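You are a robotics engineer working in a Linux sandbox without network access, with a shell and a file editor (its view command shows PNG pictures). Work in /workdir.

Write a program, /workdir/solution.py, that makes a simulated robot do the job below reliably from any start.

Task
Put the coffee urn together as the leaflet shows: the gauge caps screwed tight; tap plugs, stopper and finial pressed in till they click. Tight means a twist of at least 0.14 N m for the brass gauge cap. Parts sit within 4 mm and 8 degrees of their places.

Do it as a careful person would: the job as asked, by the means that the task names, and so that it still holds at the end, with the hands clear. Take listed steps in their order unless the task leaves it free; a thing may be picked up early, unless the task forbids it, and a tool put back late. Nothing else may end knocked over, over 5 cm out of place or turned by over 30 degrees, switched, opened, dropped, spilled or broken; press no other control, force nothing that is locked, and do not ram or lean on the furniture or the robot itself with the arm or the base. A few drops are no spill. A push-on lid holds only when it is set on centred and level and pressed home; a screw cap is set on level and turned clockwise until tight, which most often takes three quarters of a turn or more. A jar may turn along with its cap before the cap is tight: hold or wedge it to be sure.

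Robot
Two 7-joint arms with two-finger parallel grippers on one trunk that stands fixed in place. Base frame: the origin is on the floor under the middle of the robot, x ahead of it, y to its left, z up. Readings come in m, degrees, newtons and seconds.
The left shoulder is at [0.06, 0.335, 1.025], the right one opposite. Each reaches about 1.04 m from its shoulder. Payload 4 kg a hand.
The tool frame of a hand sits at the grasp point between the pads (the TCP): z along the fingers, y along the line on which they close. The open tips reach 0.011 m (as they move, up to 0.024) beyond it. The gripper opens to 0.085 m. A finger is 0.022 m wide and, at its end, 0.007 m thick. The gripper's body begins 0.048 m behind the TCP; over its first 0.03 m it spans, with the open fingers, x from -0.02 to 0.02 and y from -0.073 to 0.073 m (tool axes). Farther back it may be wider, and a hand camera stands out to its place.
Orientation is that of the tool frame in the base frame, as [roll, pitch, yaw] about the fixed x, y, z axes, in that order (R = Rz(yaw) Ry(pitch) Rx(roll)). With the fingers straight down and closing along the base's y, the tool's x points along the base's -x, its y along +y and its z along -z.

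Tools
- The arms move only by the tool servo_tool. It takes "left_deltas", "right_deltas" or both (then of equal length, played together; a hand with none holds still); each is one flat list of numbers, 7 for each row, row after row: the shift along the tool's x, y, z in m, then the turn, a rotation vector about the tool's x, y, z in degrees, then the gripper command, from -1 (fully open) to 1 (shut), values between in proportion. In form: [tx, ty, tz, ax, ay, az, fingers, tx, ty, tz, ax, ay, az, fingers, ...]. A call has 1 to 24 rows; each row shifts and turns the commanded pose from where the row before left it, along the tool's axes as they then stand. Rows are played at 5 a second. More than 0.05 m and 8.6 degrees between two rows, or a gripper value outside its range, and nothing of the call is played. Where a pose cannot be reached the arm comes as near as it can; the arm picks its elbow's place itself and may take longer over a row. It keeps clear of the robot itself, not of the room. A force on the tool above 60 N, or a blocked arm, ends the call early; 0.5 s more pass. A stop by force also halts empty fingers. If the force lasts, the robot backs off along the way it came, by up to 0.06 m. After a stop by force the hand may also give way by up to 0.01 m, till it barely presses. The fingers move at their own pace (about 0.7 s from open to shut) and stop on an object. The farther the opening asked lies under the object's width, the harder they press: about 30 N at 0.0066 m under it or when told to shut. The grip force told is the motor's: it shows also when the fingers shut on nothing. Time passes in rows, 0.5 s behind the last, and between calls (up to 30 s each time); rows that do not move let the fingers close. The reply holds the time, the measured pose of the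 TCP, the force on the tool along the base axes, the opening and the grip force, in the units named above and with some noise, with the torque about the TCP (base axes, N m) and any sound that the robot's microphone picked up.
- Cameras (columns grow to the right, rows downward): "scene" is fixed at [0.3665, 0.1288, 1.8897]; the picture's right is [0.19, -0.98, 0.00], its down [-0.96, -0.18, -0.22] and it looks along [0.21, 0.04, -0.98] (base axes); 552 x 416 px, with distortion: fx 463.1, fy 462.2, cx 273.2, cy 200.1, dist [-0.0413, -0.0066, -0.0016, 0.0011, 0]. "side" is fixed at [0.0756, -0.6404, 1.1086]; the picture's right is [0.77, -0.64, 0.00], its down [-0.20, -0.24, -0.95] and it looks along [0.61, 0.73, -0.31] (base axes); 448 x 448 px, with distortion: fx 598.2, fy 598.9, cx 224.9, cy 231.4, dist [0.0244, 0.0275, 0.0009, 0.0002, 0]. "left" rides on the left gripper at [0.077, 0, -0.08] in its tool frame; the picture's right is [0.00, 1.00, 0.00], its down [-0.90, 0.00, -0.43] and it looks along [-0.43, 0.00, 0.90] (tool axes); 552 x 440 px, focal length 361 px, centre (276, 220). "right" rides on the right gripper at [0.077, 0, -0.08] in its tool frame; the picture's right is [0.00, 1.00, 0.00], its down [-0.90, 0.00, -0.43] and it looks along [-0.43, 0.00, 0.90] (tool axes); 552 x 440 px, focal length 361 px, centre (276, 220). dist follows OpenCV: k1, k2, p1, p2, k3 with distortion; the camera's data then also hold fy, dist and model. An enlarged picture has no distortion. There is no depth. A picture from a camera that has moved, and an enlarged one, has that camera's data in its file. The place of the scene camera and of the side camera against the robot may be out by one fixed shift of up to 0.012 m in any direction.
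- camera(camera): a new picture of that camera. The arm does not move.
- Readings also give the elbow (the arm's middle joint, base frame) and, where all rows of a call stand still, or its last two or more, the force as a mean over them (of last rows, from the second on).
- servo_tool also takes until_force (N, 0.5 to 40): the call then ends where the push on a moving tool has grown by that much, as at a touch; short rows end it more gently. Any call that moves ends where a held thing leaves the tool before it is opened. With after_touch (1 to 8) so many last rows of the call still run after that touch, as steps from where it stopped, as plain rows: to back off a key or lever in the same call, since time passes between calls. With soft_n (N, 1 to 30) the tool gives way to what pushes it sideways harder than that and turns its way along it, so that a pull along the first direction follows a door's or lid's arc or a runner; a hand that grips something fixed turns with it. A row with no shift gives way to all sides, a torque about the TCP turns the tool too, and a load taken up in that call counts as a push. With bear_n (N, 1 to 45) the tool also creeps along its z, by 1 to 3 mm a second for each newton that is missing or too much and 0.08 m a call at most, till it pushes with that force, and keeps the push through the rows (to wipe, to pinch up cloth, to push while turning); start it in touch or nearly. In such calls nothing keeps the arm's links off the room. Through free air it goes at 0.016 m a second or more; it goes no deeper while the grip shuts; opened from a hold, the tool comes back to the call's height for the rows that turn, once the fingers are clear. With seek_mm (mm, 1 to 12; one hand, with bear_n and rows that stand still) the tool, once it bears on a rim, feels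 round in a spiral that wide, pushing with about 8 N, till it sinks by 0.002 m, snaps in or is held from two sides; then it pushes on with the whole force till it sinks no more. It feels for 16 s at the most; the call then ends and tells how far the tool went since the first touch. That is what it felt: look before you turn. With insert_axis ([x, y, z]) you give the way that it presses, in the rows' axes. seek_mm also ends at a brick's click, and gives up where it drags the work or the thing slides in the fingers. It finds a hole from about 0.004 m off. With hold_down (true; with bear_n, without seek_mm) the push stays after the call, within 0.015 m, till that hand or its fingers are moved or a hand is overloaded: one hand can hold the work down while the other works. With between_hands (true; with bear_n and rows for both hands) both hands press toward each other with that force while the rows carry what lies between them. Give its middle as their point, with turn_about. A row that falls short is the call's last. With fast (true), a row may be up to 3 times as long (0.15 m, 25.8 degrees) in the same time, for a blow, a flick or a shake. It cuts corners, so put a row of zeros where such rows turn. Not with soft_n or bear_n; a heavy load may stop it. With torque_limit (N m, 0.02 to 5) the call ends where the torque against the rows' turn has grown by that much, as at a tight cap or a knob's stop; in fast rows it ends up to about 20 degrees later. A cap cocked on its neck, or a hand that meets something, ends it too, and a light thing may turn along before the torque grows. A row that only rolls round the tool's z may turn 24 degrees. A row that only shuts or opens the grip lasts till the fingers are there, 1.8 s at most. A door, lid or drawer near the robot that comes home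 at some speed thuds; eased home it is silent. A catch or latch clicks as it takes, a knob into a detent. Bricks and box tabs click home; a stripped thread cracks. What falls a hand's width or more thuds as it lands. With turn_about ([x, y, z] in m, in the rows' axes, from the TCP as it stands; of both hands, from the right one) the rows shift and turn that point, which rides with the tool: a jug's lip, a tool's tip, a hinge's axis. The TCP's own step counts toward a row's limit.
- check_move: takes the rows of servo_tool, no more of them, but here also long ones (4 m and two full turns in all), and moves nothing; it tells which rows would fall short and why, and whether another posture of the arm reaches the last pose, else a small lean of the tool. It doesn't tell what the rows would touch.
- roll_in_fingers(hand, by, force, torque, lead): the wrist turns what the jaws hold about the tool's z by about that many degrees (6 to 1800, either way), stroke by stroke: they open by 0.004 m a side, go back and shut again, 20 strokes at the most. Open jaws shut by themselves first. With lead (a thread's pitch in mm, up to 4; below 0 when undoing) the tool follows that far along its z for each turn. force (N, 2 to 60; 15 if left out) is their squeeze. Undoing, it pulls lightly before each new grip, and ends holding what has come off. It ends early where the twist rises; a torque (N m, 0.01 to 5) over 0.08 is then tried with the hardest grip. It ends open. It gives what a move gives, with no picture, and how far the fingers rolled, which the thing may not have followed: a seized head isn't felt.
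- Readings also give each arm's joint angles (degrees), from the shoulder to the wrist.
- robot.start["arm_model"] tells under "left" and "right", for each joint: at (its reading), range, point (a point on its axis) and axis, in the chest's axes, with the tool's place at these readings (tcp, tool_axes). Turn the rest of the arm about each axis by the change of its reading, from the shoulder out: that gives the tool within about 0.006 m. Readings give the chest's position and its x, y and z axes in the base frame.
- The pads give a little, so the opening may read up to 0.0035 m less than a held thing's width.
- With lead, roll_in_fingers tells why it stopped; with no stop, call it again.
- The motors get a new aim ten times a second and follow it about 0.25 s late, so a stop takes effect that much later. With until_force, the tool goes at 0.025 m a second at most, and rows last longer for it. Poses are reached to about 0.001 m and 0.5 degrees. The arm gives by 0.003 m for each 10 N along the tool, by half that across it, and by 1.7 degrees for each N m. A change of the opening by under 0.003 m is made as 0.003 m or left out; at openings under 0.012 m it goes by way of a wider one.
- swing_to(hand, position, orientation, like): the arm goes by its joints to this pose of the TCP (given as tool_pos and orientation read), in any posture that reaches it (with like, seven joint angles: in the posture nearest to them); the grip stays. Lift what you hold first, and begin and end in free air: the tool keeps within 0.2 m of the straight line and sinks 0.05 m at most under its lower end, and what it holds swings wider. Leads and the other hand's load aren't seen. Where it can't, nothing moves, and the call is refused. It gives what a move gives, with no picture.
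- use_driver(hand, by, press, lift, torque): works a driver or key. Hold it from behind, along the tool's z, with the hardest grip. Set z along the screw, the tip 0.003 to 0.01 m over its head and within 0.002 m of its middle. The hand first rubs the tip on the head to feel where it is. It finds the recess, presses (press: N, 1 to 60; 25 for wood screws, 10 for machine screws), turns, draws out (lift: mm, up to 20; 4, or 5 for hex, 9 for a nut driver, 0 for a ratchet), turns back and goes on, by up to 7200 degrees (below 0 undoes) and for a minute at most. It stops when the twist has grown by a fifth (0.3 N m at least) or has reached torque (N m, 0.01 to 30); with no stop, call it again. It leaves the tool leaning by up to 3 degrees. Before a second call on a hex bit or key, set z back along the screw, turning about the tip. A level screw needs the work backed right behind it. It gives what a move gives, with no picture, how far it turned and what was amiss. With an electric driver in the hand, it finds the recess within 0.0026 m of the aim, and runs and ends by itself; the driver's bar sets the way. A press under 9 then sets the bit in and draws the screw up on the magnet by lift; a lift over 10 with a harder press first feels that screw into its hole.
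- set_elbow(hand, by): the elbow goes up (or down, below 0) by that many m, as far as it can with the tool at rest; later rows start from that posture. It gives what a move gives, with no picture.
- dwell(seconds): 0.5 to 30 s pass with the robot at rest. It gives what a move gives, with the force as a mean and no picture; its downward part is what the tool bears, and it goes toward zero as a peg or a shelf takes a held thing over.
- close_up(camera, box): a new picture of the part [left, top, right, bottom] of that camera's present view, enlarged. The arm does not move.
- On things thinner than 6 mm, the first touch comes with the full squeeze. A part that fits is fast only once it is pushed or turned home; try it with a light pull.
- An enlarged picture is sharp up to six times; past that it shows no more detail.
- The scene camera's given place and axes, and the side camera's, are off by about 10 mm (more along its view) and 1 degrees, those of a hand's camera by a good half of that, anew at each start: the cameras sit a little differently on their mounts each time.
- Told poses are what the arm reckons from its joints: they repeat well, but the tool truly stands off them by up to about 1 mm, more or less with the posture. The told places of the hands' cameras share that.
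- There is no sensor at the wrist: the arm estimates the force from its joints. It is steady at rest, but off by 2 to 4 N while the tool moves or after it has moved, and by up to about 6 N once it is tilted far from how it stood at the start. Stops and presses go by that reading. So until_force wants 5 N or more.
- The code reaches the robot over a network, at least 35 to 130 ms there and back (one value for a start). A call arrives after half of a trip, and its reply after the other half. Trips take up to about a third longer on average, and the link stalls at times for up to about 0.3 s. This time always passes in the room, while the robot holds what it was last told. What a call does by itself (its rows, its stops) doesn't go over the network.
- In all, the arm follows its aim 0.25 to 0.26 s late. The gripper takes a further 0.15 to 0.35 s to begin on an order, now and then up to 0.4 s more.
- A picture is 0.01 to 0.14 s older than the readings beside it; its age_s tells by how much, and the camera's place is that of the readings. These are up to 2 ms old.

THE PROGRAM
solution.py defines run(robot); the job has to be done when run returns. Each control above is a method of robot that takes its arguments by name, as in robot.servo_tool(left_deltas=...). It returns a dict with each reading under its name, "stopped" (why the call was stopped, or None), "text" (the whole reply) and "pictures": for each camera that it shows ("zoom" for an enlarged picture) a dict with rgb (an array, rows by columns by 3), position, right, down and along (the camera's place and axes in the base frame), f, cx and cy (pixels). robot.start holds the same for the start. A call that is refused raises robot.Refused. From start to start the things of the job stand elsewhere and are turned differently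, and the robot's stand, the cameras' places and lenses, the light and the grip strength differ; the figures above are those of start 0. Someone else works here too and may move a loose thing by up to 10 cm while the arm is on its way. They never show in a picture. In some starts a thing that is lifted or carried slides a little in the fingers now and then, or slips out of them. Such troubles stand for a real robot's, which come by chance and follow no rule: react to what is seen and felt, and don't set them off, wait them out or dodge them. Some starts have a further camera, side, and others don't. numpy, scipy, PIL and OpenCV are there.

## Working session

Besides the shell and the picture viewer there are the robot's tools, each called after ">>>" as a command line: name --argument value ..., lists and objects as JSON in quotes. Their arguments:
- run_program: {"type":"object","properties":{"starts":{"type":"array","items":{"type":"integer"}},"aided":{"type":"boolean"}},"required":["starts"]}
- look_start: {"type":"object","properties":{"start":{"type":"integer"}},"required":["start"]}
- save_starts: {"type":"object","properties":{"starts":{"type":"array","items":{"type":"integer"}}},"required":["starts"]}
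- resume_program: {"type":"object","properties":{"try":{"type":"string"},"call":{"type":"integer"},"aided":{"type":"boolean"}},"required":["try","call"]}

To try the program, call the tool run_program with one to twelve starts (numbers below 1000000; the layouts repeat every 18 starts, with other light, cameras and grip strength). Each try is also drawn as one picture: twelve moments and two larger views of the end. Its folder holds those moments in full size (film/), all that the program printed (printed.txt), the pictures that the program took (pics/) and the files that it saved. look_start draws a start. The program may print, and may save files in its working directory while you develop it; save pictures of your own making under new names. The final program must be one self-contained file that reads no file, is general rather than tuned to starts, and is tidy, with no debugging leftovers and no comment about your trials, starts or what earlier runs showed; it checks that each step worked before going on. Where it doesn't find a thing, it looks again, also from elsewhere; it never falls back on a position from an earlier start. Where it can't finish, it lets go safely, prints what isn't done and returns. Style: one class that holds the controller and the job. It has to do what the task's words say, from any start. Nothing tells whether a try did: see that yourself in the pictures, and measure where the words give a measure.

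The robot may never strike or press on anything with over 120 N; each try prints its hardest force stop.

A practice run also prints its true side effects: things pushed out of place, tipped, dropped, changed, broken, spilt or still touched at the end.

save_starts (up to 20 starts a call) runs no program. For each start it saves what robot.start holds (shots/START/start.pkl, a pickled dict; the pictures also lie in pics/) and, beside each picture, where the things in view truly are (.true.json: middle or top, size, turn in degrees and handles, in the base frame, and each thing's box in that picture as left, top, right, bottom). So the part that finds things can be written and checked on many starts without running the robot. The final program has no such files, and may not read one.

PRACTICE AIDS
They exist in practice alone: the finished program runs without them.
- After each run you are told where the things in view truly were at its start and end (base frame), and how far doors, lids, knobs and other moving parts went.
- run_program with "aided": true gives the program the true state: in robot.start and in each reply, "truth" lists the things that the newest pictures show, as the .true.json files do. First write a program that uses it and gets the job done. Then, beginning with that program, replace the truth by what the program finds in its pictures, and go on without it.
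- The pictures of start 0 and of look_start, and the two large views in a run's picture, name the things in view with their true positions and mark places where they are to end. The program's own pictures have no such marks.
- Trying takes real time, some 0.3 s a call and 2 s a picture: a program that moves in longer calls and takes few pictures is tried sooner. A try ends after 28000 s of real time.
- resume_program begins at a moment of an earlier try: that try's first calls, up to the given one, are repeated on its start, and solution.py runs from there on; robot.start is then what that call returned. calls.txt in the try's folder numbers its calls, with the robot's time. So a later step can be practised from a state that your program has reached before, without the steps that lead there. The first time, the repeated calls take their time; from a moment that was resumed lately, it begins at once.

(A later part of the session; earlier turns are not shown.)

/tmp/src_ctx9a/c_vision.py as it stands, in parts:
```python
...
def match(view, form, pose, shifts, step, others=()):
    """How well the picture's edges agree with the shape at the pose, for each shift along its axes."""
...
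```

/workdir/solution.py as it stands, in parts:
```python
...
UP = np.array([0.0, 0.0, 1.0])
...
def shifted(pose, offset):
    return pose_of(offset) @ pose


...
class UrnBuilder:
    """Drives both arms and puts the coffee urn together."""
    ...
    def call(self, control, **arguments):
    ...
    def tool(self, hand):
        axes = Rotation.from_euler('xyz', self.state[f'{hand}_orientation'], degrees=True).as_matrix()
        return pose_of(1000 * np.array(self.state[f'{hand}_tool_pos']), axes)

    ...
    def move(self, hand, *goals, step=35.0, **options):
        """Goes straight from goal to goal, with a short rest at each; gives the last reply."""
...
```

>>> run_program --starts '[125,123,124]' --aided true

```text
start 125: the program ran to its end; ended at 1566 s after 724 calls; force stops 0; side effects: none; picture: runs/053_start125/film.png
truly, at the start (base frame, m): inner coffee pot middle [0.778, 0.317, 0.78], turned -91.0 degrees; brass filter basket middle [0.716, 0.493, 0.75], turned -61.0 degrees; water spreader middle [0.554, 0.478, 0.733], turned -76.0 degrees; domed urn lid middle [0.843, -0.197, 0.765], turned -110.0 degrees; urn drip tray middle [0.542, 0.325, 0.73], turned -88.0 degrees; black drip grid middle [0.643, 0.31, 0.734], turned -90.0 degrees; gauge glass middle [0.644, -0.06, 0.777], turned -89.0 degrees; orange gauge seal middle [0.596, -0.133, 0.724], turned -88.0 degrees; gauge glass middle [0.645, -0.107, 0.777], turned -89.0 degrees; orange gauge seal middle [0.583, -0.041, 0.724], turned -83.0 degrees; brass finial middle [0.707, -0.066, 0.738], turned -97.0 degrees; brass gauge cap middle [0.551, -0.138, 0.734], turned -97.0 degrees; blue tap plug middle [0.646, -0.157, 0.748], turned -89.0 degrees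; brass gauge cap middle [0.561, -0.2, 0.734], turned -113.0 degrees; red tap plug middle [0.647, -0.213, 0.748], turned -89.0 degrees; black filler stopper middle [0.661, -0.293, 0.734], turned -103.0 degrees
truly, at the end (base frame, m): inner coffee pot middle [0.718, 0.111, 0.87], turned -108.0 degrees; brass filter basket middle [0.718, 0.108, 0.915], turned -91.0 degrees; water spreader middle [0.718, 0.108, 0.936], turned -106.0 degrees; domed urn lid middle [0.718, 0.11, 0.955], turned -95.0 degrees; urn drip tray middle [0.505, 0.109, 0.732], turned -88.0 degrees; black drip grid middle [0.565, 0.111, 0.745], turned -87.0 degrees; gauge glass middle [0.623, 0.071, 0.875], turned -90.0 degrees; orange gauge seal middle [0.623, 0.07, 0.919], turned -60.0 degrees; gauge glass middle [0.623, 0.15, 0.875], turned -60.0 degrees; orange gauge seal middle [0.623, 0.149, 0.919], turned -77.0 degrees; brass finial middle [0.718, 0.11, 1.009], turned -99.0 degrees; brass gauge cap middle [0.623, 0.07, 0.92], turned -82.0 degrees; blue tap plug middle [0.567, 0.15, 0.831], turned -90.0 degrees; brass gauge cap middle [0.623, 0.15, 0.92], turned -83.0 degrees; red tap plug middle [0.567, 0.07, 0.831], turned -93.0 degrees; black filler stopper middle [0.717, 0.011, 0.908], turned -28.0 degrees
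Trying again: the tray does not sit as it should.
Trying again: the grid does not go into its seat.
Trying again: the grid has to be taken anew.
Trying again: the grid does not go into its seat.
Trying again: the grid has to be taken anew.
The coffee urn is put together.
spent {'servo_tool': (416, 604), 'swing_to': (15, 20), 'check_move': (79, 23), 'camera': (158, 70), 'close_up': (41, 30), 'dwell': (11, 8), 'roll_in_fingers': (4, 132)} 1112 cpu 199

start 123: the program ran to its end; ended at 918 s after 521 calls; force stops 0; side effects: none; picture: runs/053_start123/film.png
truly, at the start (base frame, m): inner coffee pot middle [0.762, 0.296, 0.78], turned -89.0 degrees; brass filter basket middle [0.718, 0.487, 0.75], turned -88.0 degrees; water spreader middle [0.587, 0.495, 0.733], turned -108.0 degrees; domed urn lid middle [0.851, -0.157, 0.765], turned -94.0 degrees; urn drip tray middle [0.534, 0.289, 0.73], turned -89.0 degrees; black drip grid middle [0.631, 0.282, 0.734], turned -95.0 degrees; gauge glass middle [0.652, -0.136, 0.777], turned -91.0 degrees; orange gauge seal middle [0.559, -0.052, 0.724], turned -97.0 degrees; gauge glass middle [0.652, -0.183, 0.777], turned -91.0 degrees; orange gauge seal middle [0.508, -0.052, 0.724], turned -81.0 degrees; brass finial middle [0.726, -0.089, 0.738], turned -55.0 degrees; brass gauge cap middle [0.608, -0.061, 0.734], turned -73.0 degrees; blue tap plug middle [0.651, -0.233, 0.748], turned -91.0 degrees; brass gauge cap middle [0.589, -0.175, 0.734], turned -110.0 degrees; red tap plug middle [0.65, -0.289, 0.748], turned -91.0 degrees; black filler stopper middle [0.521, -0.273, 0.734], turned -113.0 degrees
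truly, at the end (base frame, m): inner coffee pot middle [0.717, 0.11, 0.87], turned -104.0 degrees; brass filter basket middle [0.717, 0.109, 0.915], turned -117.0 degrees; water spreader middle [0.717, 0.109, 0.936], turned -138.0 degrees; domed urn lid middle [0.717, 0.11, 0.955], turned -79.0 degrees; urn drip tray middle [0.567, 0.11, 0.734], turned -90.0 degrees; black drip grid middle [0.568, 0.109, 0.742], turned -90.0 degrees; gauge glass middle [0.623, 0.149, 0.875], turned -60.0 degrees; orange gauge seal middle [0.623, 0.15, 0.919], turned -92.0 degrees; gauge glass middle [0.623, 0.069, 0.875], turned -30.0 degrees; orange gauge seal middle [0.623, 0.07, 0.919], turned -75.0 degrees; brass finial middle [0.717, 0.11, 1.009], turned -41.0 degrees; brass gauge cap middle [0.623, 0.07, 0.92], turned -43.0 degrees; blue tap plug middle [0.567, 0.15, 0.831], turned -90.0 degrees; brass gauge cap middle [0.623, 0.15, 0.92], turned -63.0 degrees; red tap plug middle [0.567, 0.07, 0.831], turned -90.0 degrees; black filler stopper middle [0.717, 0.011, 0.908], turned -97.0 degrees
Trying again: the glass has slipped out of the fingers.
The coffee urn is put together.
spent {'servo_tool': (290, 224), 'swing_to': (13, 14), 'check_move': (64, 17), 'camera': (127, 54), 'close_up': (23, 15), 'roll_in_fingers': (4, 115)} 586 cpu 121

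start 124: the program ran to its end; ended at 954 s after 506 calls; force stops 0; side effects: none; picture: runs/053_start124/film.png
truly, at the start (base frame, m): inner coffee pot middle [0.777, 0.278, 0.78], turned -91.0 degrees; brass filter basket middle [0.712, 0.458, 0.75], turned -118.0 degrees; water spreader middle [0.546, 0.477, 0.733], turned -91.0 degrees; domed urn lid middle [0.886, -0.196, 0.765], turned -122.0 degrees; urn drip tray middle [0.552, 0.32, 0.73], turned -92.0 degrees; black drip grid middle [0.648, 0.277, 0.734], turned -83.0 degrees; gauge glass middle [0.615, -0.112, 0.777], turned -84.0 degrees; orange gauge seal middle [0.563, -0.036, 0.724], turned -108.0 degrees; gauge glass middle [0.619, -0.159, 0.777], turned -84.0 degrees; orange gauge seal middle [0.539, -0.118, 0.724], turned -111.0 degrees; brass finial middle [0.86, -0.037, 0.738], turned -114.0 degrees; brass gauge cap middle [0.647, -0.054, 0.734], turned -90.0 degrees; blue tap plug middle [0.624, -0.209, 0.748], turned -84.0 degrees; brass gauge cap middle [0.541, -0.173, 0.734], turned -74.0 degrees; red tap plug middle [0.63, -0.264, 0.748], turned -84.0 degrees; black filler stopper middle [0.545, -0.24, 0.734], turned -81.0 degrees
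truly, at the end (base frame, m): inner coffee pot middle [0.717, 0.11, 0.87], turned -107.0 degrees; brass filter basket middle [0.718, 0.109, 0.915], turned -152.0 degrees; water spreader middle [0.717, 0.108, 0.936], turned -120.0 degrees; domed urn lid middle [0.717, 0.109, 0.955], turned -103.0 degrees; urn drip tray middle [0.566, 0.109, 0.734], turned -90.0 degrees; black drip grid middle [0.567, 0.109, 0.742], turned -90.0 degrees; gauge glass middle [0.623, 0.15, 0.875], turned -60.0 degrees; orange gauge seal middle [0.623, 0.15, 0.919], turned -98.0 degrees; gauge glass middle [0.623, 0.069, 0.875], turned -75.0 degrees; orange gauge seal middle [0.623, 0.069, 0.919], turned -119.0 degrees; brass finial middle [0.717, 0.109, 1.009], turned -102.0 degrees; brass gauge cap middle [0.623, 0.07, 0.92], turned -90.0 degrees; blue tap plug middle [0.567, 0.15, 0.831], turned -90.0 degrees; brass gauge cap middle [0.623, 0.15, 0.92], turned -44.0 degrees; red tap plug middle [0.567, 0.07, 0.831], turned -90.0 degrees; black filler stopper middle [0.717, 0.011, 0.908], turned 25.0 degrees
The coffee urn is put together.
spent {'servo_tool': (287, 257), 'swing_to': (13, 17), 'check_move': (62, 17), 'camera': (123, 53), 'close_up': (17, 11), 'roll_in_fingers': (4, 111)} 599 cpu 108
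```

```bash
cd /workdir; cat tools/o.sh; tools/o.sh 053_start125 | grep -n '' | sed -n '28,175p' | cut -c1-210
```

```text
#!/bin/bash
# o.sh run-suffix: the run's log without the joint angles
R=$(ls -d /workdir/runs/*$1 | tail -1); grep -v '^  File\|^    ' $R/out.txt | sed 's/ j=\[[^]]*\]//; s/ g=0\.[0-9]//; s/ w=85\..//; s/-0\.0\b/0/g; s/\b0\.0\b/0/g; s/.stopped in row [0-9]* ([a-z]* hand): the force on the tool changed[^"]*"/STOP/' | awk '/^   pic /{printf "%s", " p"$2; next} {printf "\n%s", $0} END{print ""}' | cut -c1-${W:-220}
28:   confirm rack [645.2 -136.3 719.5] 0.63 0.57 ()  p17
29:   confirm blue plug [645.7 -158.3 726.5] 0.61 0.57 () | true-est [0.3 1.3 0.5] tilt 0 p18
30:   confirm red plug [646.5 -214.1 726.5] 0.56 0.53 () | true-est [0.5 1.1 0.5] tilt 0 p19
31:   confirm glass [644.0 -61.1 724.5] 0.34 0.44 () | true-est [0 1.1 0.5] tilt 0 p20
32:   confirm glass [644.9 -108.1 724.5] 0.26 0.38 () | true-est [0.1 1.1 0.5] tilt 0 p21
33:   confirm stopper [661.0 -294.0 719.8] 0.74 0.55 () | true-est [0 1.0 0.2] tilt 0 p22
34:   confirm cap [560.2 -201.0 719.8] 0.73 0.50 (0.24) | true-est [0.8 1.0 0.2] tilt 0 p23
35:   confirm cap [550.2 -139.3 719.9] 0.73 0.55 (0.25) | true-est [0.8 1.3 0.1] tilt 0 p24
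36:   confirm finial [706.6 -66.5 719.9] 0.68 0.71 (0.47) | true-est [0.4 0.5 -0.4] tilt 0 p25
37:   confirm seal [582.5 -42.0 719.9] 0.29 0.82 () | true-est [0.5 1.0 -0.4] tilt 0
38:#52 t=101 r [570.0 -162.4 1120.3] e[0.3 0.3 0.3][0 0 0] F[1.8 -0.2 -2.3] 
39:#53 t=104 rswing [469.6 -270.1 1120.3] e[-0.4 -0.1 0.3][0.2 -0.3 -0.1] F[1.7 1.7 -0.8] 
40:#55 t=105 l [572.2 382.5 1092.8] e[0 0.2 -0.2][-0.1 0.1 0.2] F[-0.2 0.4 1.0]  p26
41:#58 t=109 l [590.9 112.0 1009.8] e[-1.2 -0.4 -1.4][0.4 0.2 -0.1] F[1.8 0.8 2.4]  p27
42:   base urn [-2.5 1.7 -0.3] 0.04 0.66
43:   pick tray left 10.98 23 -87.86 180.00
44:#61 t=112 l [506.4 323.2 790.5] e[1.0 -0.4 -0.3][-0.4 -0.3 -0.2] F[1.1 -0.7 0.1] w=22.7  p28
45:   before [2.3 -0.7 0.2] 0.73 | true-est [-0.1 -0.2 1.0] tilt 0
46:#63 t=114 l [507.6 322.8 775.3] e[-0.1 -0.2 -0.8][0.2 0.2 0] F[-0.4 0.3 -0.2] w=22.7 
47:#64 t=115 l [508.0 322.9 751.3] e[0.3 -0.1 0.2][0.2 0.1 0] F[1.0 -0.1 0.6] w=22.7 
48:#65 t=117 l [507.9 323.0 751.3]  F[-0.1 0 0.6] w=2.9 g=31.0 
49:#66 t=118 l [507.8 322.9 791.0] e[0.1 -0.1 -0.1][-0.3 0.3 0] F[0 -1.4 -3.1] w=2.9 g=30.8  p29
50:   grip 0.64 | true-est [0.7 0.4 0.2] tilt 1
51:   place 3.36 -90.00
52:#69 t=124 l [466.7 110.4 768.3] e[0.5 0.3 -0.7][0 -0.1 0.3] F[-0.3 0.3 -1.2] w=2.9 g=31.1  p30
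53:   grip 0.74 | true-est [0.6 -0.4 0.7] tilt 0
54:#71 t=126 l [461.2 110.6 770.7] e[-0.1 0.3 1.0][0.4 0.2 -0.2] F[1.0 -0.9 -0.2] w=2.9 g=31.7 
55:#72 t=129 l [525.4 110.4 768.6] e[0.1 0 -0.6][-0.1 0 -0.2] F[1.6 -0.3 -0.6] w=2.9 g=31.4  p31
56:   grip 0.71 | true-est [0.6 0.2 0.5] tilt 1
57:#74 t=131 l [525.3 110.6 767.2] e[0 0.1 0.4][-0.1 -0.1 0.3] F[2.2 1.0 -1.3] w=2.9 g=31.0 
58:#75 t=132 l [525.4 109.5 755.2] e[0.1 -1.0 1.9][0.3 0 -0.1] F[0.3 0.2 4.2] w=2.9 g=31.9 
59:   height 0.41 | true-est [0.6 -0.1 0] tilt 0
60:#76 t=134 l [527.7 109.7 755.3] e[-1.2 0.2 0.1][-0.1 0.1 0] F[-1.8 -0.3 3.9] w=3.2 g=31.6 
61:#77 t=135 l [527.7 109.7 755.2]  F[0.3 -0.2 -0.7] w=14.8 
62:#78 t=138 l [465.0 110.4 777.7] e[1.3 0.7 -2.0][0 -0.1 0] F[0.7 0.9 1.1] w=14.8 
63:#80 t=143 l [590.0 114.9 1010.9] e[-0.7 1.0 0.8][-0.3 -0.1 -0.1] F[1.0 -1.3 1.4]  p32
64:   base urn [1.0 0.4 -1.1] -0.07 0.66
65:   seated tray [-154.4 -0.5 4.3] 0.68 | true-est [1.5 -0.9 1.2] tilt 0 at [-154.0 0 14.0] z [4.0 24.0] yaw -90.0
66:Trying again: the tray does not sit as it should.
67:#83 t=146 l [571.0 382.2 1092.5] e[-1.2 -0.1 -0.5][-0.3 -0.1 0] F[-0.1 -0.6 1.4]  p33 p34
68:   lead tray [797.5 -6.5 730.0] 0.52 | true-est [-198.5 80.5 4.0] tilt 30 p35
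69:   lead tray [565.8 111.3 742.5] 0.52 | true-est [-2.8 -10.3 -8.5] tilt 0 p36
70:   lead tray [899.8 468.4 740.5] 0.47 | true-est [-332.3 -371.9 -6.5] tilt 30 p37
71:   lead tray [871.0 554.6 740.5] 0.31 | true-est [-330.5 -444.6 -6.5] tilt 30 p38
72:   lead tray [871.0 655.2 740.5] 0.31 | true-est [-330.5 -522.7 -6.5] tilt 30 p39
73:   lead tray [848.1 393.6 740.5] 0.31 | true-est [-249.1 -319.6 -6.5] tilt 30 p40
74:   lead tray [937.1 376.4 740.5] 0.36 | true-est [-369.6 -302.4 -6.5] tilt 30
75:#93 t=180 l [593.1 106.8 1102.0] e[0.9 -0.5 -1.0][0.3 0 0.1] F[-0.3 0.6 0.1]  p41 p42
76:   examined tray [561.1 111.8 733.8] 0.00 (0.75 0.79) True | true-est [1.9 -1.8 0.2] tilt 0
77:#96 t=192 l [593.1 107.5 1119.5] e[0 0.7 -0.5][-0.1 0 0] F[0.4 -0.3 1.6] 
78:#97 t=196 lswing [469.7 410.6 1120.1] e[-0.3 0.6 0.1][-0.1 0.1 0] F[0.5 -1.0 1.0] 
79:#99 t=199 r [593.8 87.3 1018.5] e[-1.5 -0.2 -1.9][-0.5 -0.1 0.2] F[1.5 1.5 -2.8]  p43
80:   base urn [2.0 -2.2 1.3] 0.01 0.66
81:   pick tray right 14.35 23 89.98 180.00
82:#103 t=206 r [462.1 113.3 797.3] e[-0.5 0.4 1.2][0.4 0.1 -0.3] F[1.6 0.3 0.5] w=22.7  p44
83:   before [3.0 -1.9 -0.4] 0.65 | true-est [-1.1 0 0.6] tilt 0
84:#105 t=208 r [529.5 111.4 779.7] e[-0.1 0.4 -0.9][-0.2 0.2 0.2] F[0.1 1.4 -0.1] w=22.7 
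85:#106 t=210 r [530.6 111.1 755.9] e[1.0 0.1 0.3][-0.2 0.2 0.2] F[-0.6 0.7 0.8] w=22.7 
86:#107 t=211 r [529.7 111.3 755.6]  F[-0.6 -1.1 1.4] w=2.9 g=30.9 
87:#108 t=214 r [465.9 110.6 796.3] e[0.3 -0.4 0.6][0 0.1 0.2] F[0.9 0.3 -0.4] w=2.9 g=31.3  p45
88:   grip 0.64 | true-est [0 0.2 -1.1] tilt 0
89:   place 1.91 90.00
90:#111 t=218 r [469.6 109.8 766.6] e[0.3 0.1 -0.6][-0.1 -0.1 -0.1] F[0.7 -0.3 0] w=2.9 g=31.1  p46
91:   grip 0.64 | true-est [0 0 -1.1] tilt 1
92:#113 t=220 r [464.7 109.9 768.8] e[-0.3 0.1 0.6][0.1 -0.2 -0.1] F[1.3 0 -0.2] w=2.9 g=31.0 
93:#114 t=223 r [528.6 109.4 767.6] e[-0.4 -0.4 -0.8][0 -0.1 0] F[0.1 -0.1 0] w=2.9 g=31.1  p47
94:   grip 0.67 | true-est [0.1 0.4 -1.2] tilt 1
95:#116 t=225 r [529.0 110.6 766.0] e[0.2 0.6 0.2][-0.1 0.1 0.1] F[0.5 0.4 -0.4] w=2.9 g=31.4 
96:#117 t=226 r [529.2 109.7 755.7] e[0.4 -0.3 3.4][-0.4 0.2 0] F[0.7 0 1.8] w=2.9 g=31.5 [STOP]
97:   height 1.88 | true-est [0.4 0.3 -1.5] tilt 1
98:#118 t=227 r [531.8 109.7 755.6] e[-0.9 0 -0.1][0 0.1 -0.1] F[-1.7 0.6 1.6] w=2.9 g=30.9 
99:#119 t=229 r [533.0 109.5 755.4]  F[-0.1 1.0 0.6] w=14.8 
100:#120 t=231 r [468.3 109.3 779.8] e[-0.7 -0.2 0.6][0 0 0] F[1.2 0.5 0.7] w=14.8 
101:#122 t=236 r [596.2 86.3 1022.2] e[-0.2 0.1 -0.1][0.1 -0.1 0.2] F[3.0 0.5 -2.9]  p48
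102:   base urn [0 -0.3 -0.9] -0.05 0.67
103:   seated tray [-150.7 -1.9 4.9] 0.69 | true-est [0 2.0 0.2] tilt 0 at [-150.0 -1.0 14.0] z [4.0 24.0] yaw -90.0
104:#124 t=238 r [596.1 86.9 1120.0] e[-0.1 0.6 0][-0.1 0.1 0] F[2.0 1.8 -3.1] 
105:#125 t=241 rswing [470.0 -268.8 1118.8] e[0 1.2 -1.2][0 0 0.1] F[1.5 -0.1 -1.0] 
106:#127 t=243 l [572.3 381.8 1093.1] e[0.1 -0.5 0.1][0.1 0.2 -0.2] F[1.0 0.3 0.6]  p49 p50
107:   confirm seal [610.6 720.2 720.0] 0.27 0.16 () | true-est [-27.6 -761.2 -0.5] tilt 0
108:   pick grid left 14.65 24 -0.13 130.00
109:#131 t=247 l [628.1 310.5 794.5] e[1.1 0.3 0.5][0.1 -0.2 0] F[0.3 0.6 1.6] w=24.1  p51
110:   before [1.3 0.7 0.5] 0.85 | true-est [1.2 -0.9 1.4] tilt 0
111:#133 t=248 l [628.1 310.5 779.0] e[-0.2 -0.4 -0.6][0.1 -0.2 0.2] F[0.1 -0.9 2.0] w=24.1 
112:#134 t=250 l [628.7 311.6 755.1] e[0.4 0.7 0.5][-0.4 0.4 0.2] F[-0.3 -1.1 0.8] w=24.1 
113:#135 t=251 l [628.8 311.7 755.4]  F[0.6 -1.4 1.7] w=6.1 g=34.3 
114:#136 t=253 l [627.9 310.4 794.2] e[-0.4 -0.5 -0.4][0.1 -0.2 -0.3] F[-0.5 -0.2 -0.6] w=6.1 g=33.7  p52
115:   grip 0.92 | true-est [0.8 -0.4 0.4] tilt 1
116:   place 12.84 -90.00
117:#140 t=260 l [489.3 107.2 783.0] e[-0.2 0 -1.0][0.2 0.2 0.2] F[1.0 1.3 0.4] w=6.1 g=34.2  p53
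118:   grip 0.84 | true-est [0.3 -0.2 0.5] tilt 1
119:   base tray [-1.5 3.0 -0.6] 89.98 0.66
120:#142 t=262 l [488.8 109.8 784.5] e[0.6 -0.3 0.1][0 -0.2 -0.2] F[-0.5 0.8 0.6] w=6.1 g=34.4 
121:#143 t=265 l [551.9 110.7 784.8] e[-0.3 0.6 0.1][0 -0.2 -0.2] F[0.2 0.1 -0.6] w=6.1 g=34.5  p54
122:   grip 0.46 | true-est [3.7 -0.6 -0.5] tilt 1
123:   slid [-2.9 0 0.2] 0.41
124:#145 t=266 l [554.9 109.9 782.8] e[-0.4 -0.2 0.2][-0.4 0 -0.1] F[-0.8 0 1.5] w=6.1 g=34.6 
125:#146 t=268 l [556.4 108.5 778.6] e[1.1 -1.6 8.0][0.1 -0.9 0.4] F[0.7 0.5 1.6] w=6.1 g=34.7 [STOP]
126:   height 16.02 | true-est [4.1 -0.5 -0.3] tilt 1
127:#147 t=272 lbear [557.6 108.8 768.2]  F[-0.1 1.0 1.8] w=6.1 g=34.7 ['the left tool went since the first touch: [0.0009,0.0002,-0.0099]','stopped in row 2 (left hand): it sank and bears again,or is held from
128:#148 t=273 l [560.0 108.8 768.8] e[2.4 0 7.7][0 -1.9 0.7] F[-1.4 0.4 1.5] w=6.1 g=34.5 [STOP]
129:   height 6.22 | true-est [4.1 -0.8 0.3] tilt 2
130:#149 t=290 lbear [561.5 109.0 767.5]  F[2.7 7.7 6.8] w=6.1 g=34.0 ['the left tool went since the first touch: [0.001,0.0001,-0.001]']
131:#150 t=292 l [551.9 107.6 779.0] e[-3.4 -2.5 -5.6][0.3 1.4 -0.7] F[0.4 3.5 -0.7] w=6.1 g=34.6  p55
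132:   grip 0.36 | true-est [2.8 -0.6 -0.3] tilt 1
133:#152 t=294 l [551.7 107.6 778.5] e[-3.0 -2.3 -4.1][0.1 1.2 -0.7] F[0.4 4.2 0.9] w=6.1 g=34.6 
134:#154 t=296 l [553.5 108.1 770.3] e[-1.2 -1.8 -0.3][-0.1 0.3 -0.2] F[0.3 3.5 0.5] w=6.1 g=34.3 
135:#155 t=297 l [554.3 108.0 769.5] e[-0.4 -1.9 8.4][0.1 0 0] F[-0.6 0 2.7] w=6.1 g=34.2 [STOP]
136:   height 6.90 | true-est [2.9 -1.1 0] tilt 2
137:#156 t=314 lbear [557.6 108.3 768.3]  F[-0.5 5.3 7.4] w=6.1 g=35.0 ['the left tool went since the first touch: [0.0021,0.0002,-0.0009]']
138:#157 t=316 l [551.9 108.1 780.5] e[-0.8 -1.8 -4.1][-0.1 0.6 -0.1] F[-1.1 1.8 0] w=6.1 g=34.2  p56
139:   grip 0.44 | true-est [0.7 -1.3 -2.4] tilt 3
140:   slid [3.0 0.6 2.5] 1.64
141:#159 t=318 l [550.6 108.6 778.5] e[0.5 -1.6 -1.8][0.3 0.4 -0.5] F[2.3 -0.3 3.1] w=6.1 g=34.3 
142:#160 t=319 l [549.3 109.2 768.8] e[-0.8 -1.0 0.5][0.1 -0.3 0] F[-0.4 -0.2 7.2] w=6.1 g=34.3 
143:#161 t=320 l [550.0 109.1 768.4] e[-0.1 -1.1 9.6][0.2 -0.8 0.1] F[-1.2 -0.3 3.8] w=6.5 g=34.8 [STOP]
144:   height 8.11 | true-est [0.3 -1.0 -1.4] tilt 4
145:#162 t=337 lbear [551.4 110.5 767.0]  F[-3.0 0.1 9.8] w=6.5 g=34.6 ['the left tool went since the first touch: [0.0014,0.0015,-0.0009]']
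146:#163 t=338 l [554.2 110.5 777.6] e[0.1 0.3 -4.7][-0.4 0.8 0.5] F[-0.9 0.6 0.3] w=6.1 g=34.6  p57
147:   grip 0.46 | true-est [-0.2 -1.2 -0.3] tilt 4
148:#165 t=340 l [553.6 110.3 777.2] e[0.1 0 -4.3][-0.3 0.6 0.2] F[-1.3 -0.1 0.9] w=6.1 g=34.7 
149:#167 t=342 l [553.9 110.2 769.6] e[0.4 -0.1 0.1][0.2 -0.1 0.1] F[0.1 0.4 4.8] w=6.1 g=33.6 
150:#168 t=344 l [554.0 110.1 768.1] e[0.5 -0.2 8.1][0.2 -0.9 0.4] F[-0.9 1.4 3.7] w=6.1 g=34.1 [STOP]
151:   height 6.63 | true-est [-0.4 -1.0 -1.0] tilt 5
152:#169 t=361 lbear [553.5 109.0 766.3]  F[3.0 2.3 7.9] w=6.5 g=34.4 ['the left tool went since the first touch: [-0.0008,-0.001,-0.0016]']
153:#170 t=362 l [553.3 108.9 766.6] e[-0.2 -0.1 6.6][0.4 -1.4 -0.4] F[-0.5 0.8 2.9] w=6.1 g=34.2 [STOP]
154:   height 5.13 | true-est [-0.8 -0.7 -0.6] tilt 7
155:#171 t=379 lbear [553.0 109.6 765.8]  F[-0.9 1.6 8.2] w=6.1 g=34.0 ['the left tool went since the first touch: [-0.0004,0.0007,-0.0004]']
156:#172 t=380 l [549.8 111.0 778.8] e[-1.7 -1.3 -4.7][-0.1 0.3 0.1] F[-0.9 -0.1 -0.9] w=6.1 g=34.3  p58
157:   grip 0.49 | true-est [-0.8 -0.9 -1.2] tilt 5
158:#174 t=382 l [549.8 111.2 776.8] e[-1.7 -0.8 -4.0][-0.5 0.5 0.1] F[-1.9 1.0 0.8] w=6.1 g=34.3 
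159:#176 t=384 l [551.8 111.3 768.8] e[0.3 -0.7 0][-0.1 0 0.1] F[-0.9 -0.5 1.1] w=6.1 g=34.4 
160:#177 t=386 l [552.6 111.8 767.1] e[1.1 -0.2 7.8][0.4 -0.9 0.1] F[0.3 -0.5 2.6] w=6.1 g=34.6 [STOP]
161:   height 6.33 | true-est [-0.9 -1.0 -0.7] tilt 6
162:#178 t=403 lbear [551.8 112.5 765.6]  F[-0.1 -2.5 8.7] w=6.1 g=34.6 ['the left tool went since the first touch: [-0.001,0.0007,-0.0009]']
163:#179 t=404 l [553.1 112.4 766.4] e[1.3 -0.1 7.1][0.4 -1.0 -0.3] F[-0.6 -0.7 1.1] w=6.1 g=34.8 [STOP]
164:   height 5.63 | true-est [-0.4 -1.5 -1.0] tilt 7
165:#180 t=421 lbear [551.2 110.9 765.3]  F[0.5 -4.5 10.3] w=6.1 g=34.6 ['the left tool went since the first touch: [-0.002,-0.0012,-0.0004]']
166:#181 t=422 l [550.9 112.8 778.2] e[-0.6 4.8 -4.6][0 0.3 -0.7] F[2.0 -0.9 0.4] w=6.1 g=34.6  p59
167:   grip 0.45 | true-est [-1.0 -0.3 0.5] tilt 6
168:#183 t=424 l [551.3 112.1 777.9] e[0 4.3 -3.9][-0.2 0.2 -0.6] F[2.0 -0.5 1.1] w=6.1 g=34.6 
169:#185 t=427 l [551.1 108.2 768.9] e[-0.2 0.4 -0.9][0.4 0.2 -0.1] F[0.3 -0.4 1.4] w=6.1 g=34.4 
170:#186 t=428 l [552.2 108.2 766.3] e[0.9 0.4 6.0][-0.3 -0.5 0.1] F[0.5 0.1 1.7] w=6.1 g=34.1 [STOP]
171:   height 4.48 | true-est [-0.5 -0.3 0.3] tilt 6
172:#187 t=445 lbear [554.6 109.4 765.8]  F[-3.0 1.0 9.2] w=6.1 g=34.8 ['the left tool went since the first touch: [0.0018,0.0011,-0.0004]']
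173:#188 t=448 l [490.9 109.0 779.9] e[0.3 -0.5 -3.6][0.1 0.8 0.8] F[-0.4 0.9 0.5] w=6.1 g=34.2 
174:Trying again: the grid does not go into its seat. p60
175:#191 t=453 l [589.2 338.4 795.0] e[0.2 -0.5 0.4][0 -0.2 0.1] F[-1.6 -0.5 1.1] w=6.1 g=34.9 
```

```bash
cd /workdir; tools/o.sh 053_start125 | sed -n '1,27p' | cut -c1-200; cat > /tmp/t1.py <<'E'

def run(robot):
    import numpy as np
    b=UrnBuilder(robot) if 'pictures' in robot.start and 'left' in robot.start['pictures'] and 'right' in robot.start['pictures'] else None
    if b is None:
        b=UrnBuilder.__new__(UrnBuilder); b.robot=robot; b.state=robot.start; b.aims={'left':None,'right':None}; b.fingers={'left':85,'right':0}
    b.fingers['right']=0; b.n=0; b.began=time.time(); b.spent={}; b.truth=None
    def tr():
        r=robot.camera(camera='right')
        for t in r.get('truth') or []:
            if t['name'] in('brass finial','domed urn lid'): print('   ',t['name'],t['centre'],t['tilt'],t['foot_top_z'])
    print(robot.start['text']); tr()
    T=b.tool('right')
    for f in (22,36,36):
        r=b.move('right',shifted(T,-UP*28),step=4,until_force=f); tr()
    r=b.call('dwell',seconds=1.0); b.trace('right',None,r); tr()
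E
cat src/[a-e]_*.py dev/hooks.py /tmp/t1.py > solution.py
```

```text
#1 t=1 r [466.1 -279.6 1120.3] e[-0.3 0.4 0.3][0 0 0] F[-1.1 1.6 -0.6] 
#2 t=9 rswing [469.9 -270.3 1119.4] e[-0.1 -0.3 -0.6][-0.1 -0.2 0.1] F[1.2 0.9 -1.5] 
#3 t=11 l [432.4 155.3 1120.0] e[-0.2 0 0][0 0 0] F[0.7 0.5 0.3] 
#4 t=18 lswing [470.1 409.6 1120.5] e[0.1 -0.4 0.5][0 0 -0.1] F[1.0 -1.1 0.9] 
#6 t=20 l [593.8 110.8 1111.4] e[0.6 0.7 -0.3][-0.3 0.1 0.3] F[-0.2 0.3 2.0]  p0
   urn [713.5 110.0 718.6] 0.66
#9 t=30 l [645.3 170.0 1016.0] e[-0.2 0.5 -0.6][-0.1 0.1 -0.1] F[0.1 -1.3 0.8]  p1
#12 t=33 l [589.1 134.6 1008.1] e[0.1 0.3 0.2][0.1 -0.3 0.1] F[-0.5 -0.6 -0.5]  p2
#15 t=35 l [606.8 71.4 1012.7] e[0.4 -0.9 -0.4][0.1 0 -0.2] F[0.4 -1.0 -0.2]  p3
   calibrated left (0.64 0.67 0.66) 0.23 [716.1 110.3 718.8] -0.14
   calibrated left (0.65 0.67 0.66) 0.23 [716.1 110.3 718.8] -0.13
#18 t=44 l [572.2 382.4 1092.9] e[0 0.1 1.1][-0.1 0.1 0.2] F[-0.2 -1.6 0.3]  p4 p5
   confirm grid [640.5 310.2 718.0] 0.84 0.88 () | true-est [2.5 -0.2 2.0] tilt 0 p6
   confirm basket [713.9 493.6 718.0] 0.75 0.68 () | true-est [2.1 -0.6 1.5] tilt 0 p7
   confirm pot [775.9 317.0 717.5] 0.50 0.58 () | true-est [2.1 0 2.5] tilt 0 p8
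   confirm spreader [551.8 479.1 719.1] 0.51 0.46 () | true-est [2.2 -1.1 0.9] tilt 0 p9
   confirm tray [539.8 325.9 718.7] 0.53 0.53 () | true-est [2.2 -0.9 1.3] tilt 0
#25 t=71 rswing [469.8 -270.0 1119.7] e[-0.2 0 -0.3][-0.1 -0.2 0.1] F[1.4 0.8 -1.0] 
#27 t=74 r [593.9 110.1 1111.7] e[1.1 0 0.1][0.1 0.3 -0.4] F[2.1 0.2 -2.3]  p10
#30 t=78 r [664.0 49.3 1027.0] e[-0.2 0.8 0.2][-0.1 -0.1 0.3] F[-1.7 1.3 -1.0]  p11
#33 t=80 r [599.1 64.9 1018.2] e[-0.2 -0.6 0.1][0.1 0.1 0] F[3.1 1.0 -1.6]  p12
#36 t=83 r [599.8 130.7 1023.6] e[0.6 0.4 0.3][0 0.1 0] F[3.3 0.2 -2.2]  p13
   calibrated right (0.65 0.67 0.67) 0.19 [717.2 109.3 719.9] -0.06
   calibrated right (0.65 0.67 0.67) 0.17 [717.3 109.3 720.0] 0.02
#39 t=93 r [569.7 -162.7 1103.1] e[-1.6 -0.1 -0.3][-0.2 -0.4 -0.2] F[1.3 1.4 -2.2]  p14 p15
   confirm lid [842.4 -197.9 719.6] 0.43 0.53 () | true-est [0.6 0.9 0.4] tilt 0 p16
```

>>> resume_program --try "052_start125" --call 637 --aided true

```text
start 125: the program ran to its end; ended at 1124 s after 9 calls; force stops 0; side effects: urn finial is still touched; picture: runs/054_start125/film.png
truly, at the start (base frame, m): inner coffee pot middle [0.778, 0.317, 0.78], turned -91.0 degrees; brass filter basket middle [0.716, 0.493, 0.75], turned -61.0 degrees; water spreader middle [0.554, 0.478, 0.733], turned -76.0 degrees; domed urn lid middle [0.843, -0.197, 0.765], turned -110.0 degrees; urn drip tray middle [0.542, 0.325, 0.73], turned -88.0 degrees; black drip grid middle [0.643, 0.31, 0.734], turned -90.0 degrees; gauge glass middle [0.644, -0.06, 0.777], turned -89.0 degrees; orange gauge seal middle [0.596, -0.133, 0.724], turned -88.0 degrees; gauge glass middle [0.645, -0.107, 0.777], turned -89.0 degrees; orange gauge seal middle [0.583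, -0.041, 0.724], turned -83.0 degrees; brass finial middle [0.707, -0.066, 0.738], turned -97.0 degrees; brass gauge cap middle [0.551, -0.138, 0.734], turned -97.0 degrees; blue tap plug middle [0.646, -0.157, 0.748], turned -89.0 degrees; brass gauge cap middle [0.561, -0.2, 0.734], turned -113.0 degrees; red tap plug middle [0.647, -0.213, 0.748], turned -89.0 degrees; black filler stopper middle [0.661, -0.293, 0.734], turned -103.0 degrees
truly, at the end (base frame, m): inner coffee pot middle [0.716, 0.11, 0.87], turned -106.0 degrees; brass filter basket middle [0.717, 0.109, 0.915], turned -91.0 degrees; water spreader middle [0.716, 0.109, 0.936], turned -106.0 degrees; domed urn lid middle [0.718, 0.11, 0.955], turned -95.0 degrees; urn drip tray middle [0.566, 0.111, 0.734], turned -90.0 degrees; black drip grid middle [0.574, 0.11, 0.746], turned -90.0 degrees; gauge glass middle [0.623, 0.069, 0.876], turned -87.0 degrees; orange gauge seal middle [0.623, 0.15, 0.92], turned -75.0 degrees; gauge glass middle [0.623, 0.15, 0.876], turned -60.0 degrees; orange gauge seal middle [0.623, 0.07, 0.92], turned -105.0 degrees; brass finial middle [0.718, 0.11, 1.009], turned -78.0 degrees; brass gauge cap middle [0.623, 0.07, 0.92], turned -63.0 degrees; blue tap plug middle [0.567, 0.15, 0.831], turned -91.0 degrees; brass gauge cap middle [0.623, 0.15, 0.92], turned -83.0 degrees; red tap plug middle [0.567, 0.07, 0.831], turned -88.0 degrees; black filler stopper middle [0.717, 0.011, 0.908], turned -29.0 degrees
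t: 1116.3
left_tool_pos: [0.47, 0.4098, 1.1202]
left_orientation: [180.0, -25.1, 0.0]
left_wrist_force: [0.5, 1.0, -1.0]
left_ft_torque: [-0.27, -0.08, -0.09]
left_width: 0.0256
left_gripper_force: 0.1
left_joint angles: [-21.0, -2.8, -4.5, 100.9, -8.4, 57.9, 19.5]
left_elbow: [0.0383, 0.3271, 1.4449]
right_tool_pos: [0.7097, 0.1045, 1.0254]
right_orientation: [179.6, -44.8, 30.3]
right_wrist_force: [1.6, 1.4, -2.8]
right_ft_torque: [-0.21, -0.22, -0.21]
right_width: 0.0245
right_gripper_force: 35.8
right_joint angles: [22.0, 42.3, -26.2, 69.2, 42.7, 31.4, -33.8]
right_elbow: [0.323, -0.2302, 1.338]
right joints allow a turn about the tool's z of: [210.0, -220.0]
chest position: [0.0001, 0.0, 1.0249]
chest axes: [[1.0, 0.0, 0.0], [0.0, 1.0, 0.0], [0.0, 0.0, 1.0]]
heard: snap
stopped in row 2 (right hand): the force on the tool changed by as much as was asked; the commanded pose now lies on the row's line, as far along as the tool got
    domed urn lid [0.718, 0.11, 0.956] 0 [0.91, 1.001]
    brass finial [0.718, 0.11, 1.009] 1 [0.99, 1.028]
#1 t=1118 r [709.8 104.3 1025.6] e[0.1 -0.2 28.2][0.4 -0.6 -0.1] F[0.8 0.8 0.6] w=24.5 g=35.5 j=[22,42,-25,70,43,30,-34] ["stopped in row 8 (right hand): the force on the tool changed by as much as was asked; the commanded pose now lies on the row's line,as far along as t"]
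    domed urn lid [0.718, 0.11, 0.956] 0 [0.91, 1.002]
    brass finial [0.718, 0.11, 1.009] 0 [0.99, 1.028]
#2 t=1121 r [709.5 104.2 1024.7] e[-0.2 -0.3 27.3][0.6 -1.3 0.3] F[-4.2 -4.0 23.6] w=24.5 g=35.8 j=[23,42,-24,71,43,28,-35] 
    domed urn lid [0.718, 0.11, 0.955] 0 [0.91, 1.001]
    brass finial [0.718, 0.11, 1.009] 0 [0.99, 1.027]
#3 t=1122 r [709.8 104.5 1023.4] e[0.1 0.0 26.0][0.6 -1.2 0.1] F[-3.1 -3.1 22.9] w=24.5 g=35.9 j=[23,42,-24,71,43,28,-35] 
    domed urn lid [0.718, 0.11, 0.955] 0 [0.91, 1.001]
    brass finial [0.718, 0.11, 1.009] 0 [0.99, 1.027]
#4 t=1124 r [709.9 104.5 1023.2]  F[-2.7 -3.2 22.8] w=24.5 g=36.1 j=[23,42,-24,71,43,28,-35] 
    domed urn lid [0.718, 0.11, 0.955] 0 [0.91, 1.001]
    brass finial [0.718, 0.11, 1.009] 0 [0.99, 1.027]
```

```bash
cd /workdir; python3 tools/pv.py 053_start125 52:56 c=2 s=1.5 n=1; python3 - <<'E'
import re,glob
rows=[]
for d in sorted(glob.glob('/workdir/runs/0[45]*')):
    try: L=open(d+'/out.txt').read().split('\n')
    except: continue
    kind=None; qs=[]
    for i,l in enumerate(L):
        if l.startswith('   pick '): kind=' '.join(w for w in l.split()[1:3] if w not in('left','right')); qs=[]
        m=re.match(r'   grip ([\d.-]+) \| true-est \[(.*?)\] tilt (\d+)',l)
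        if m:
            q=float(m[1]); e=[float(v) for v in m[2].split()]
            sl=L[i+1] if L[i+1].startswith('   slid') else ''
            if sl or (e[0]**2+e[1]**2)>2.5**2: print(d[-12:],kind,qs[-3:],q,e,m[3],sl)
            qs.append(q)
E
```

```text
/045_start10 tray [0.69] 0.71 [0.1, -0.1, 0.2] 1    slid [-1.5 0.0 -2.7] 0.04
/045_start11 grid [] 0.9 [1.3, 0.9, -0.7] 0    slid [0.5 -0.2 2.0] 0.48
/045_start11 grid [0.9] 0.77 [0.5, 0.7, -0.8] 1    slid [0.2 0.1 -6.6] 1.04
/045_start11 cap [] 0.03 [-3.8, -4.5, -26.7] 0 
/045_start13 seal [0.4] 0.05 [-81.5, -204.2, -230.7] 0 
/045_start13 basket [] 0.67 [-0.4, 0.3, -0.6] 4    slid [1.4 -4.9 -3.1] 3.91
/045_start13 basket [0.67] 0.01 [18.1, -7.6, -238.5] 0 
/045_start13 spreader [] 0.37 [-0.7, -0.1, -0.9] 0    slid [-2.8 -0.0 -0.3] 0.17
/045_start14 pot [] 0.49 [-0.8, 1.3, 1.6] 1    slid [0.3 -0.8 -2.3] 0.56
/045_start15 tray [0.71] 0.69 [-0.2, -0.5, 1.3] 4    slid [-5.8 -1.0 -9.3] 2.53
/045_start15 grid [] 0.94 [0.2, 0.0, -0.0] 1    slid [0.5 0.0 2.0] 0.27
s/046_start3 grid [] 0.93 [0.6, 0.1, -0.9] 1    slid [-0.3 0.0 2.1] 0.20
s/046_start3 basket [] 0.69 [0.6, -0.3, 0.4] 4    slid [-0.1 4.8 -2.3] 3.36
s/046_start3 pot [] 0.52 [-0.7, 0.9, 3.3] 1    slid [0.6 2.9 -4.7] 1.25
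s/047_start0 grid [] 0.95 [0.1, 2.0, -1.6] 0    slid [-0.3 -0.0 2.4] 0.25
/047_start15 grid [] 0.94 [0.4, 0.7, -1.2] 0    slid [0.1 -0.0 2.5] 0.34
/047_start16 tray [] 0.7 [-1.0, 0.2, 2.0] 1    slid [-0.2 0.8 -1.9] 1.21
/047_start17 pot [] 0.5 [-1.2, 1.9, 2.4] 1    slid [0.2 -1.3 -2.2] 0.96
/048_start15 grid [0.93] 0.8 [-2.8, 0.4, -0.6] 1    slid [2.0 0.1 -6.8] 1.61
/048_start15 grid [0.93, 0.8] 0.49 [-0.3, -0.0, -0.3] 0    slid [-2.2 0.0 -0.0] 0.03
/048_start15 basket [] 0.63 [0.5, -0.1, 0.0] 2    slid [0.5 -1.1 1.7] 1.85
/048_start16 basket [] 0.67 [-0.4, 0.2, 0.1] 2    slid [0.9 -1.3 1.5] 1.82
049_start112 tray [] 0.52 [-1.0, -0.8, 1.8] 0    slid [0.2 1.1 -1.8] 2.29
049_start112 spreader [] 0.42 [-0.4, -0.3, -0.3] 0    slid [-2.3 0.0 0.5] 0.07
049_start113 grid [] 0.85 [0.4, -0.1, -0.8] 0    slid [-0.3 0.1 2.2] 0.58
049_start114 tray [] 0.59 [-1.3, -0.5, 2.2] 0    slid [-0.0 1.2 -2.1] 2.44
049_start114 basket [] 0.64 [-0.4, 0.3, -0.1] 1    slid [0.2 -2.1 -1.3] 1.39
050_start116 tray [] 0.64 [0.3, -0.2, -0.3] 2    slid [-0.3 -0.2 -2.1] 0.58
050_start117 pot [] 0.6 [-0.2, 0.2, 0.5] 5    slid [-5.0 11.5 -5.5] 5.14
050_start117 basket [] 0.72 [-0.3, -0.2, 0.4] 4    slid [0.2 -4.6 -3.0] 3.66
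050_start117 basket [] 0.72 [-0.1, 0.1, 0.2] 1    slid [1.9 0.7 0.9] 0.26
050_start117 spreader [] 0.47 [0.5, 0.5, -1.1] 0    slid [-2.5 -0.1 0.4] 0.06
050_start117 spreader [] 0.53 [0.2, 0.7, -0.7] 1    slid [-2.4 0.0 0.2] 0.08
050_start118 tray [0.62] 0.6 [-0.4, -0.1, 1.9] 1    slid [-0.1 -1.2 -2.3] 2.86
050_start118 grid [] 0.89 [-0.1, -0.2, 0.0] 0    slid [0.2 0.1 2.1] 0.33
050_start118 grid [] 0.8 [0.5, -0.6, -0.3] 0    slid [-1.5 0.2 -1.8] 2.75
050_start118 pot [] 0.5 [1.6, -1.0, -0.9] 1    slid [-2.8 0.2 2.6] 0.86
050_start118 basket [0.67] 0.66 [0.1, 0.2, 1.3] 2    slid [1.3 0.8 -2.8] 1.34
051_start120 basket [] 0.66 [0.7, 0.1, -0.1] 2    slid [1.1 0.5 1.6] 1.17
051_start121 tray [0.58] 0.71 [-0.5, -0.0, 1.3] 1    slid [-0.1 0.3 -5.0] 0.61
051_start122 basket [] 0.67 [-0.6, 1.2, 0.2] 0    slid [1.7 -0.7 0.9] 0.59
053_start123 spreader [] 0.52 [0.2, 0.3, -0.0] 1    slid [-2.2 -0.0 0.2] 0.16
053_start124 tray [0.65] 0.65 [-0.3, -0.0, 1.2] 0    slid [0.0 0.0 -3.6] 0.16
053_start124 spreader [0.56] 0.71 [0.2, -0.1, -0.8] 0    slid [0.2 0.1 -2.6] 0.04
053_start125 grid [0.92, 0.84] 0.46 [3.7, -0.6, -0.5] 1    slid [-2.9 -0.0 0.2] 0.41
053_start125 grid [0.92, 0.84, 0.46] 0.36 [2.8, -0.6, -0.3] 1 
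053_start125 grid [0.84, 0.46, 0.36] 0.44 [0.7, -1.3, -2.4] 3    slid [3.0 0.6 2.5] 1.64
053_start125 grid [0.65, 0.51, 0.58] 0.53 [1.9, 0.3, -2.8] 1    slid [-1.0 -0.4 2.1] 1.19
053_start125 grid [0.92, 0.66, 0.57] 0.57 [1.5, -0.1, -2.0] 3    slid [-1.8 -0.5 2.2] 1.77
053_start125 grid [0.66, 0.57, 0.57] 0.4 [4.5, -0.7, -0.9] 14    slid [-4.5 0.6 -0.6] 1.52
```

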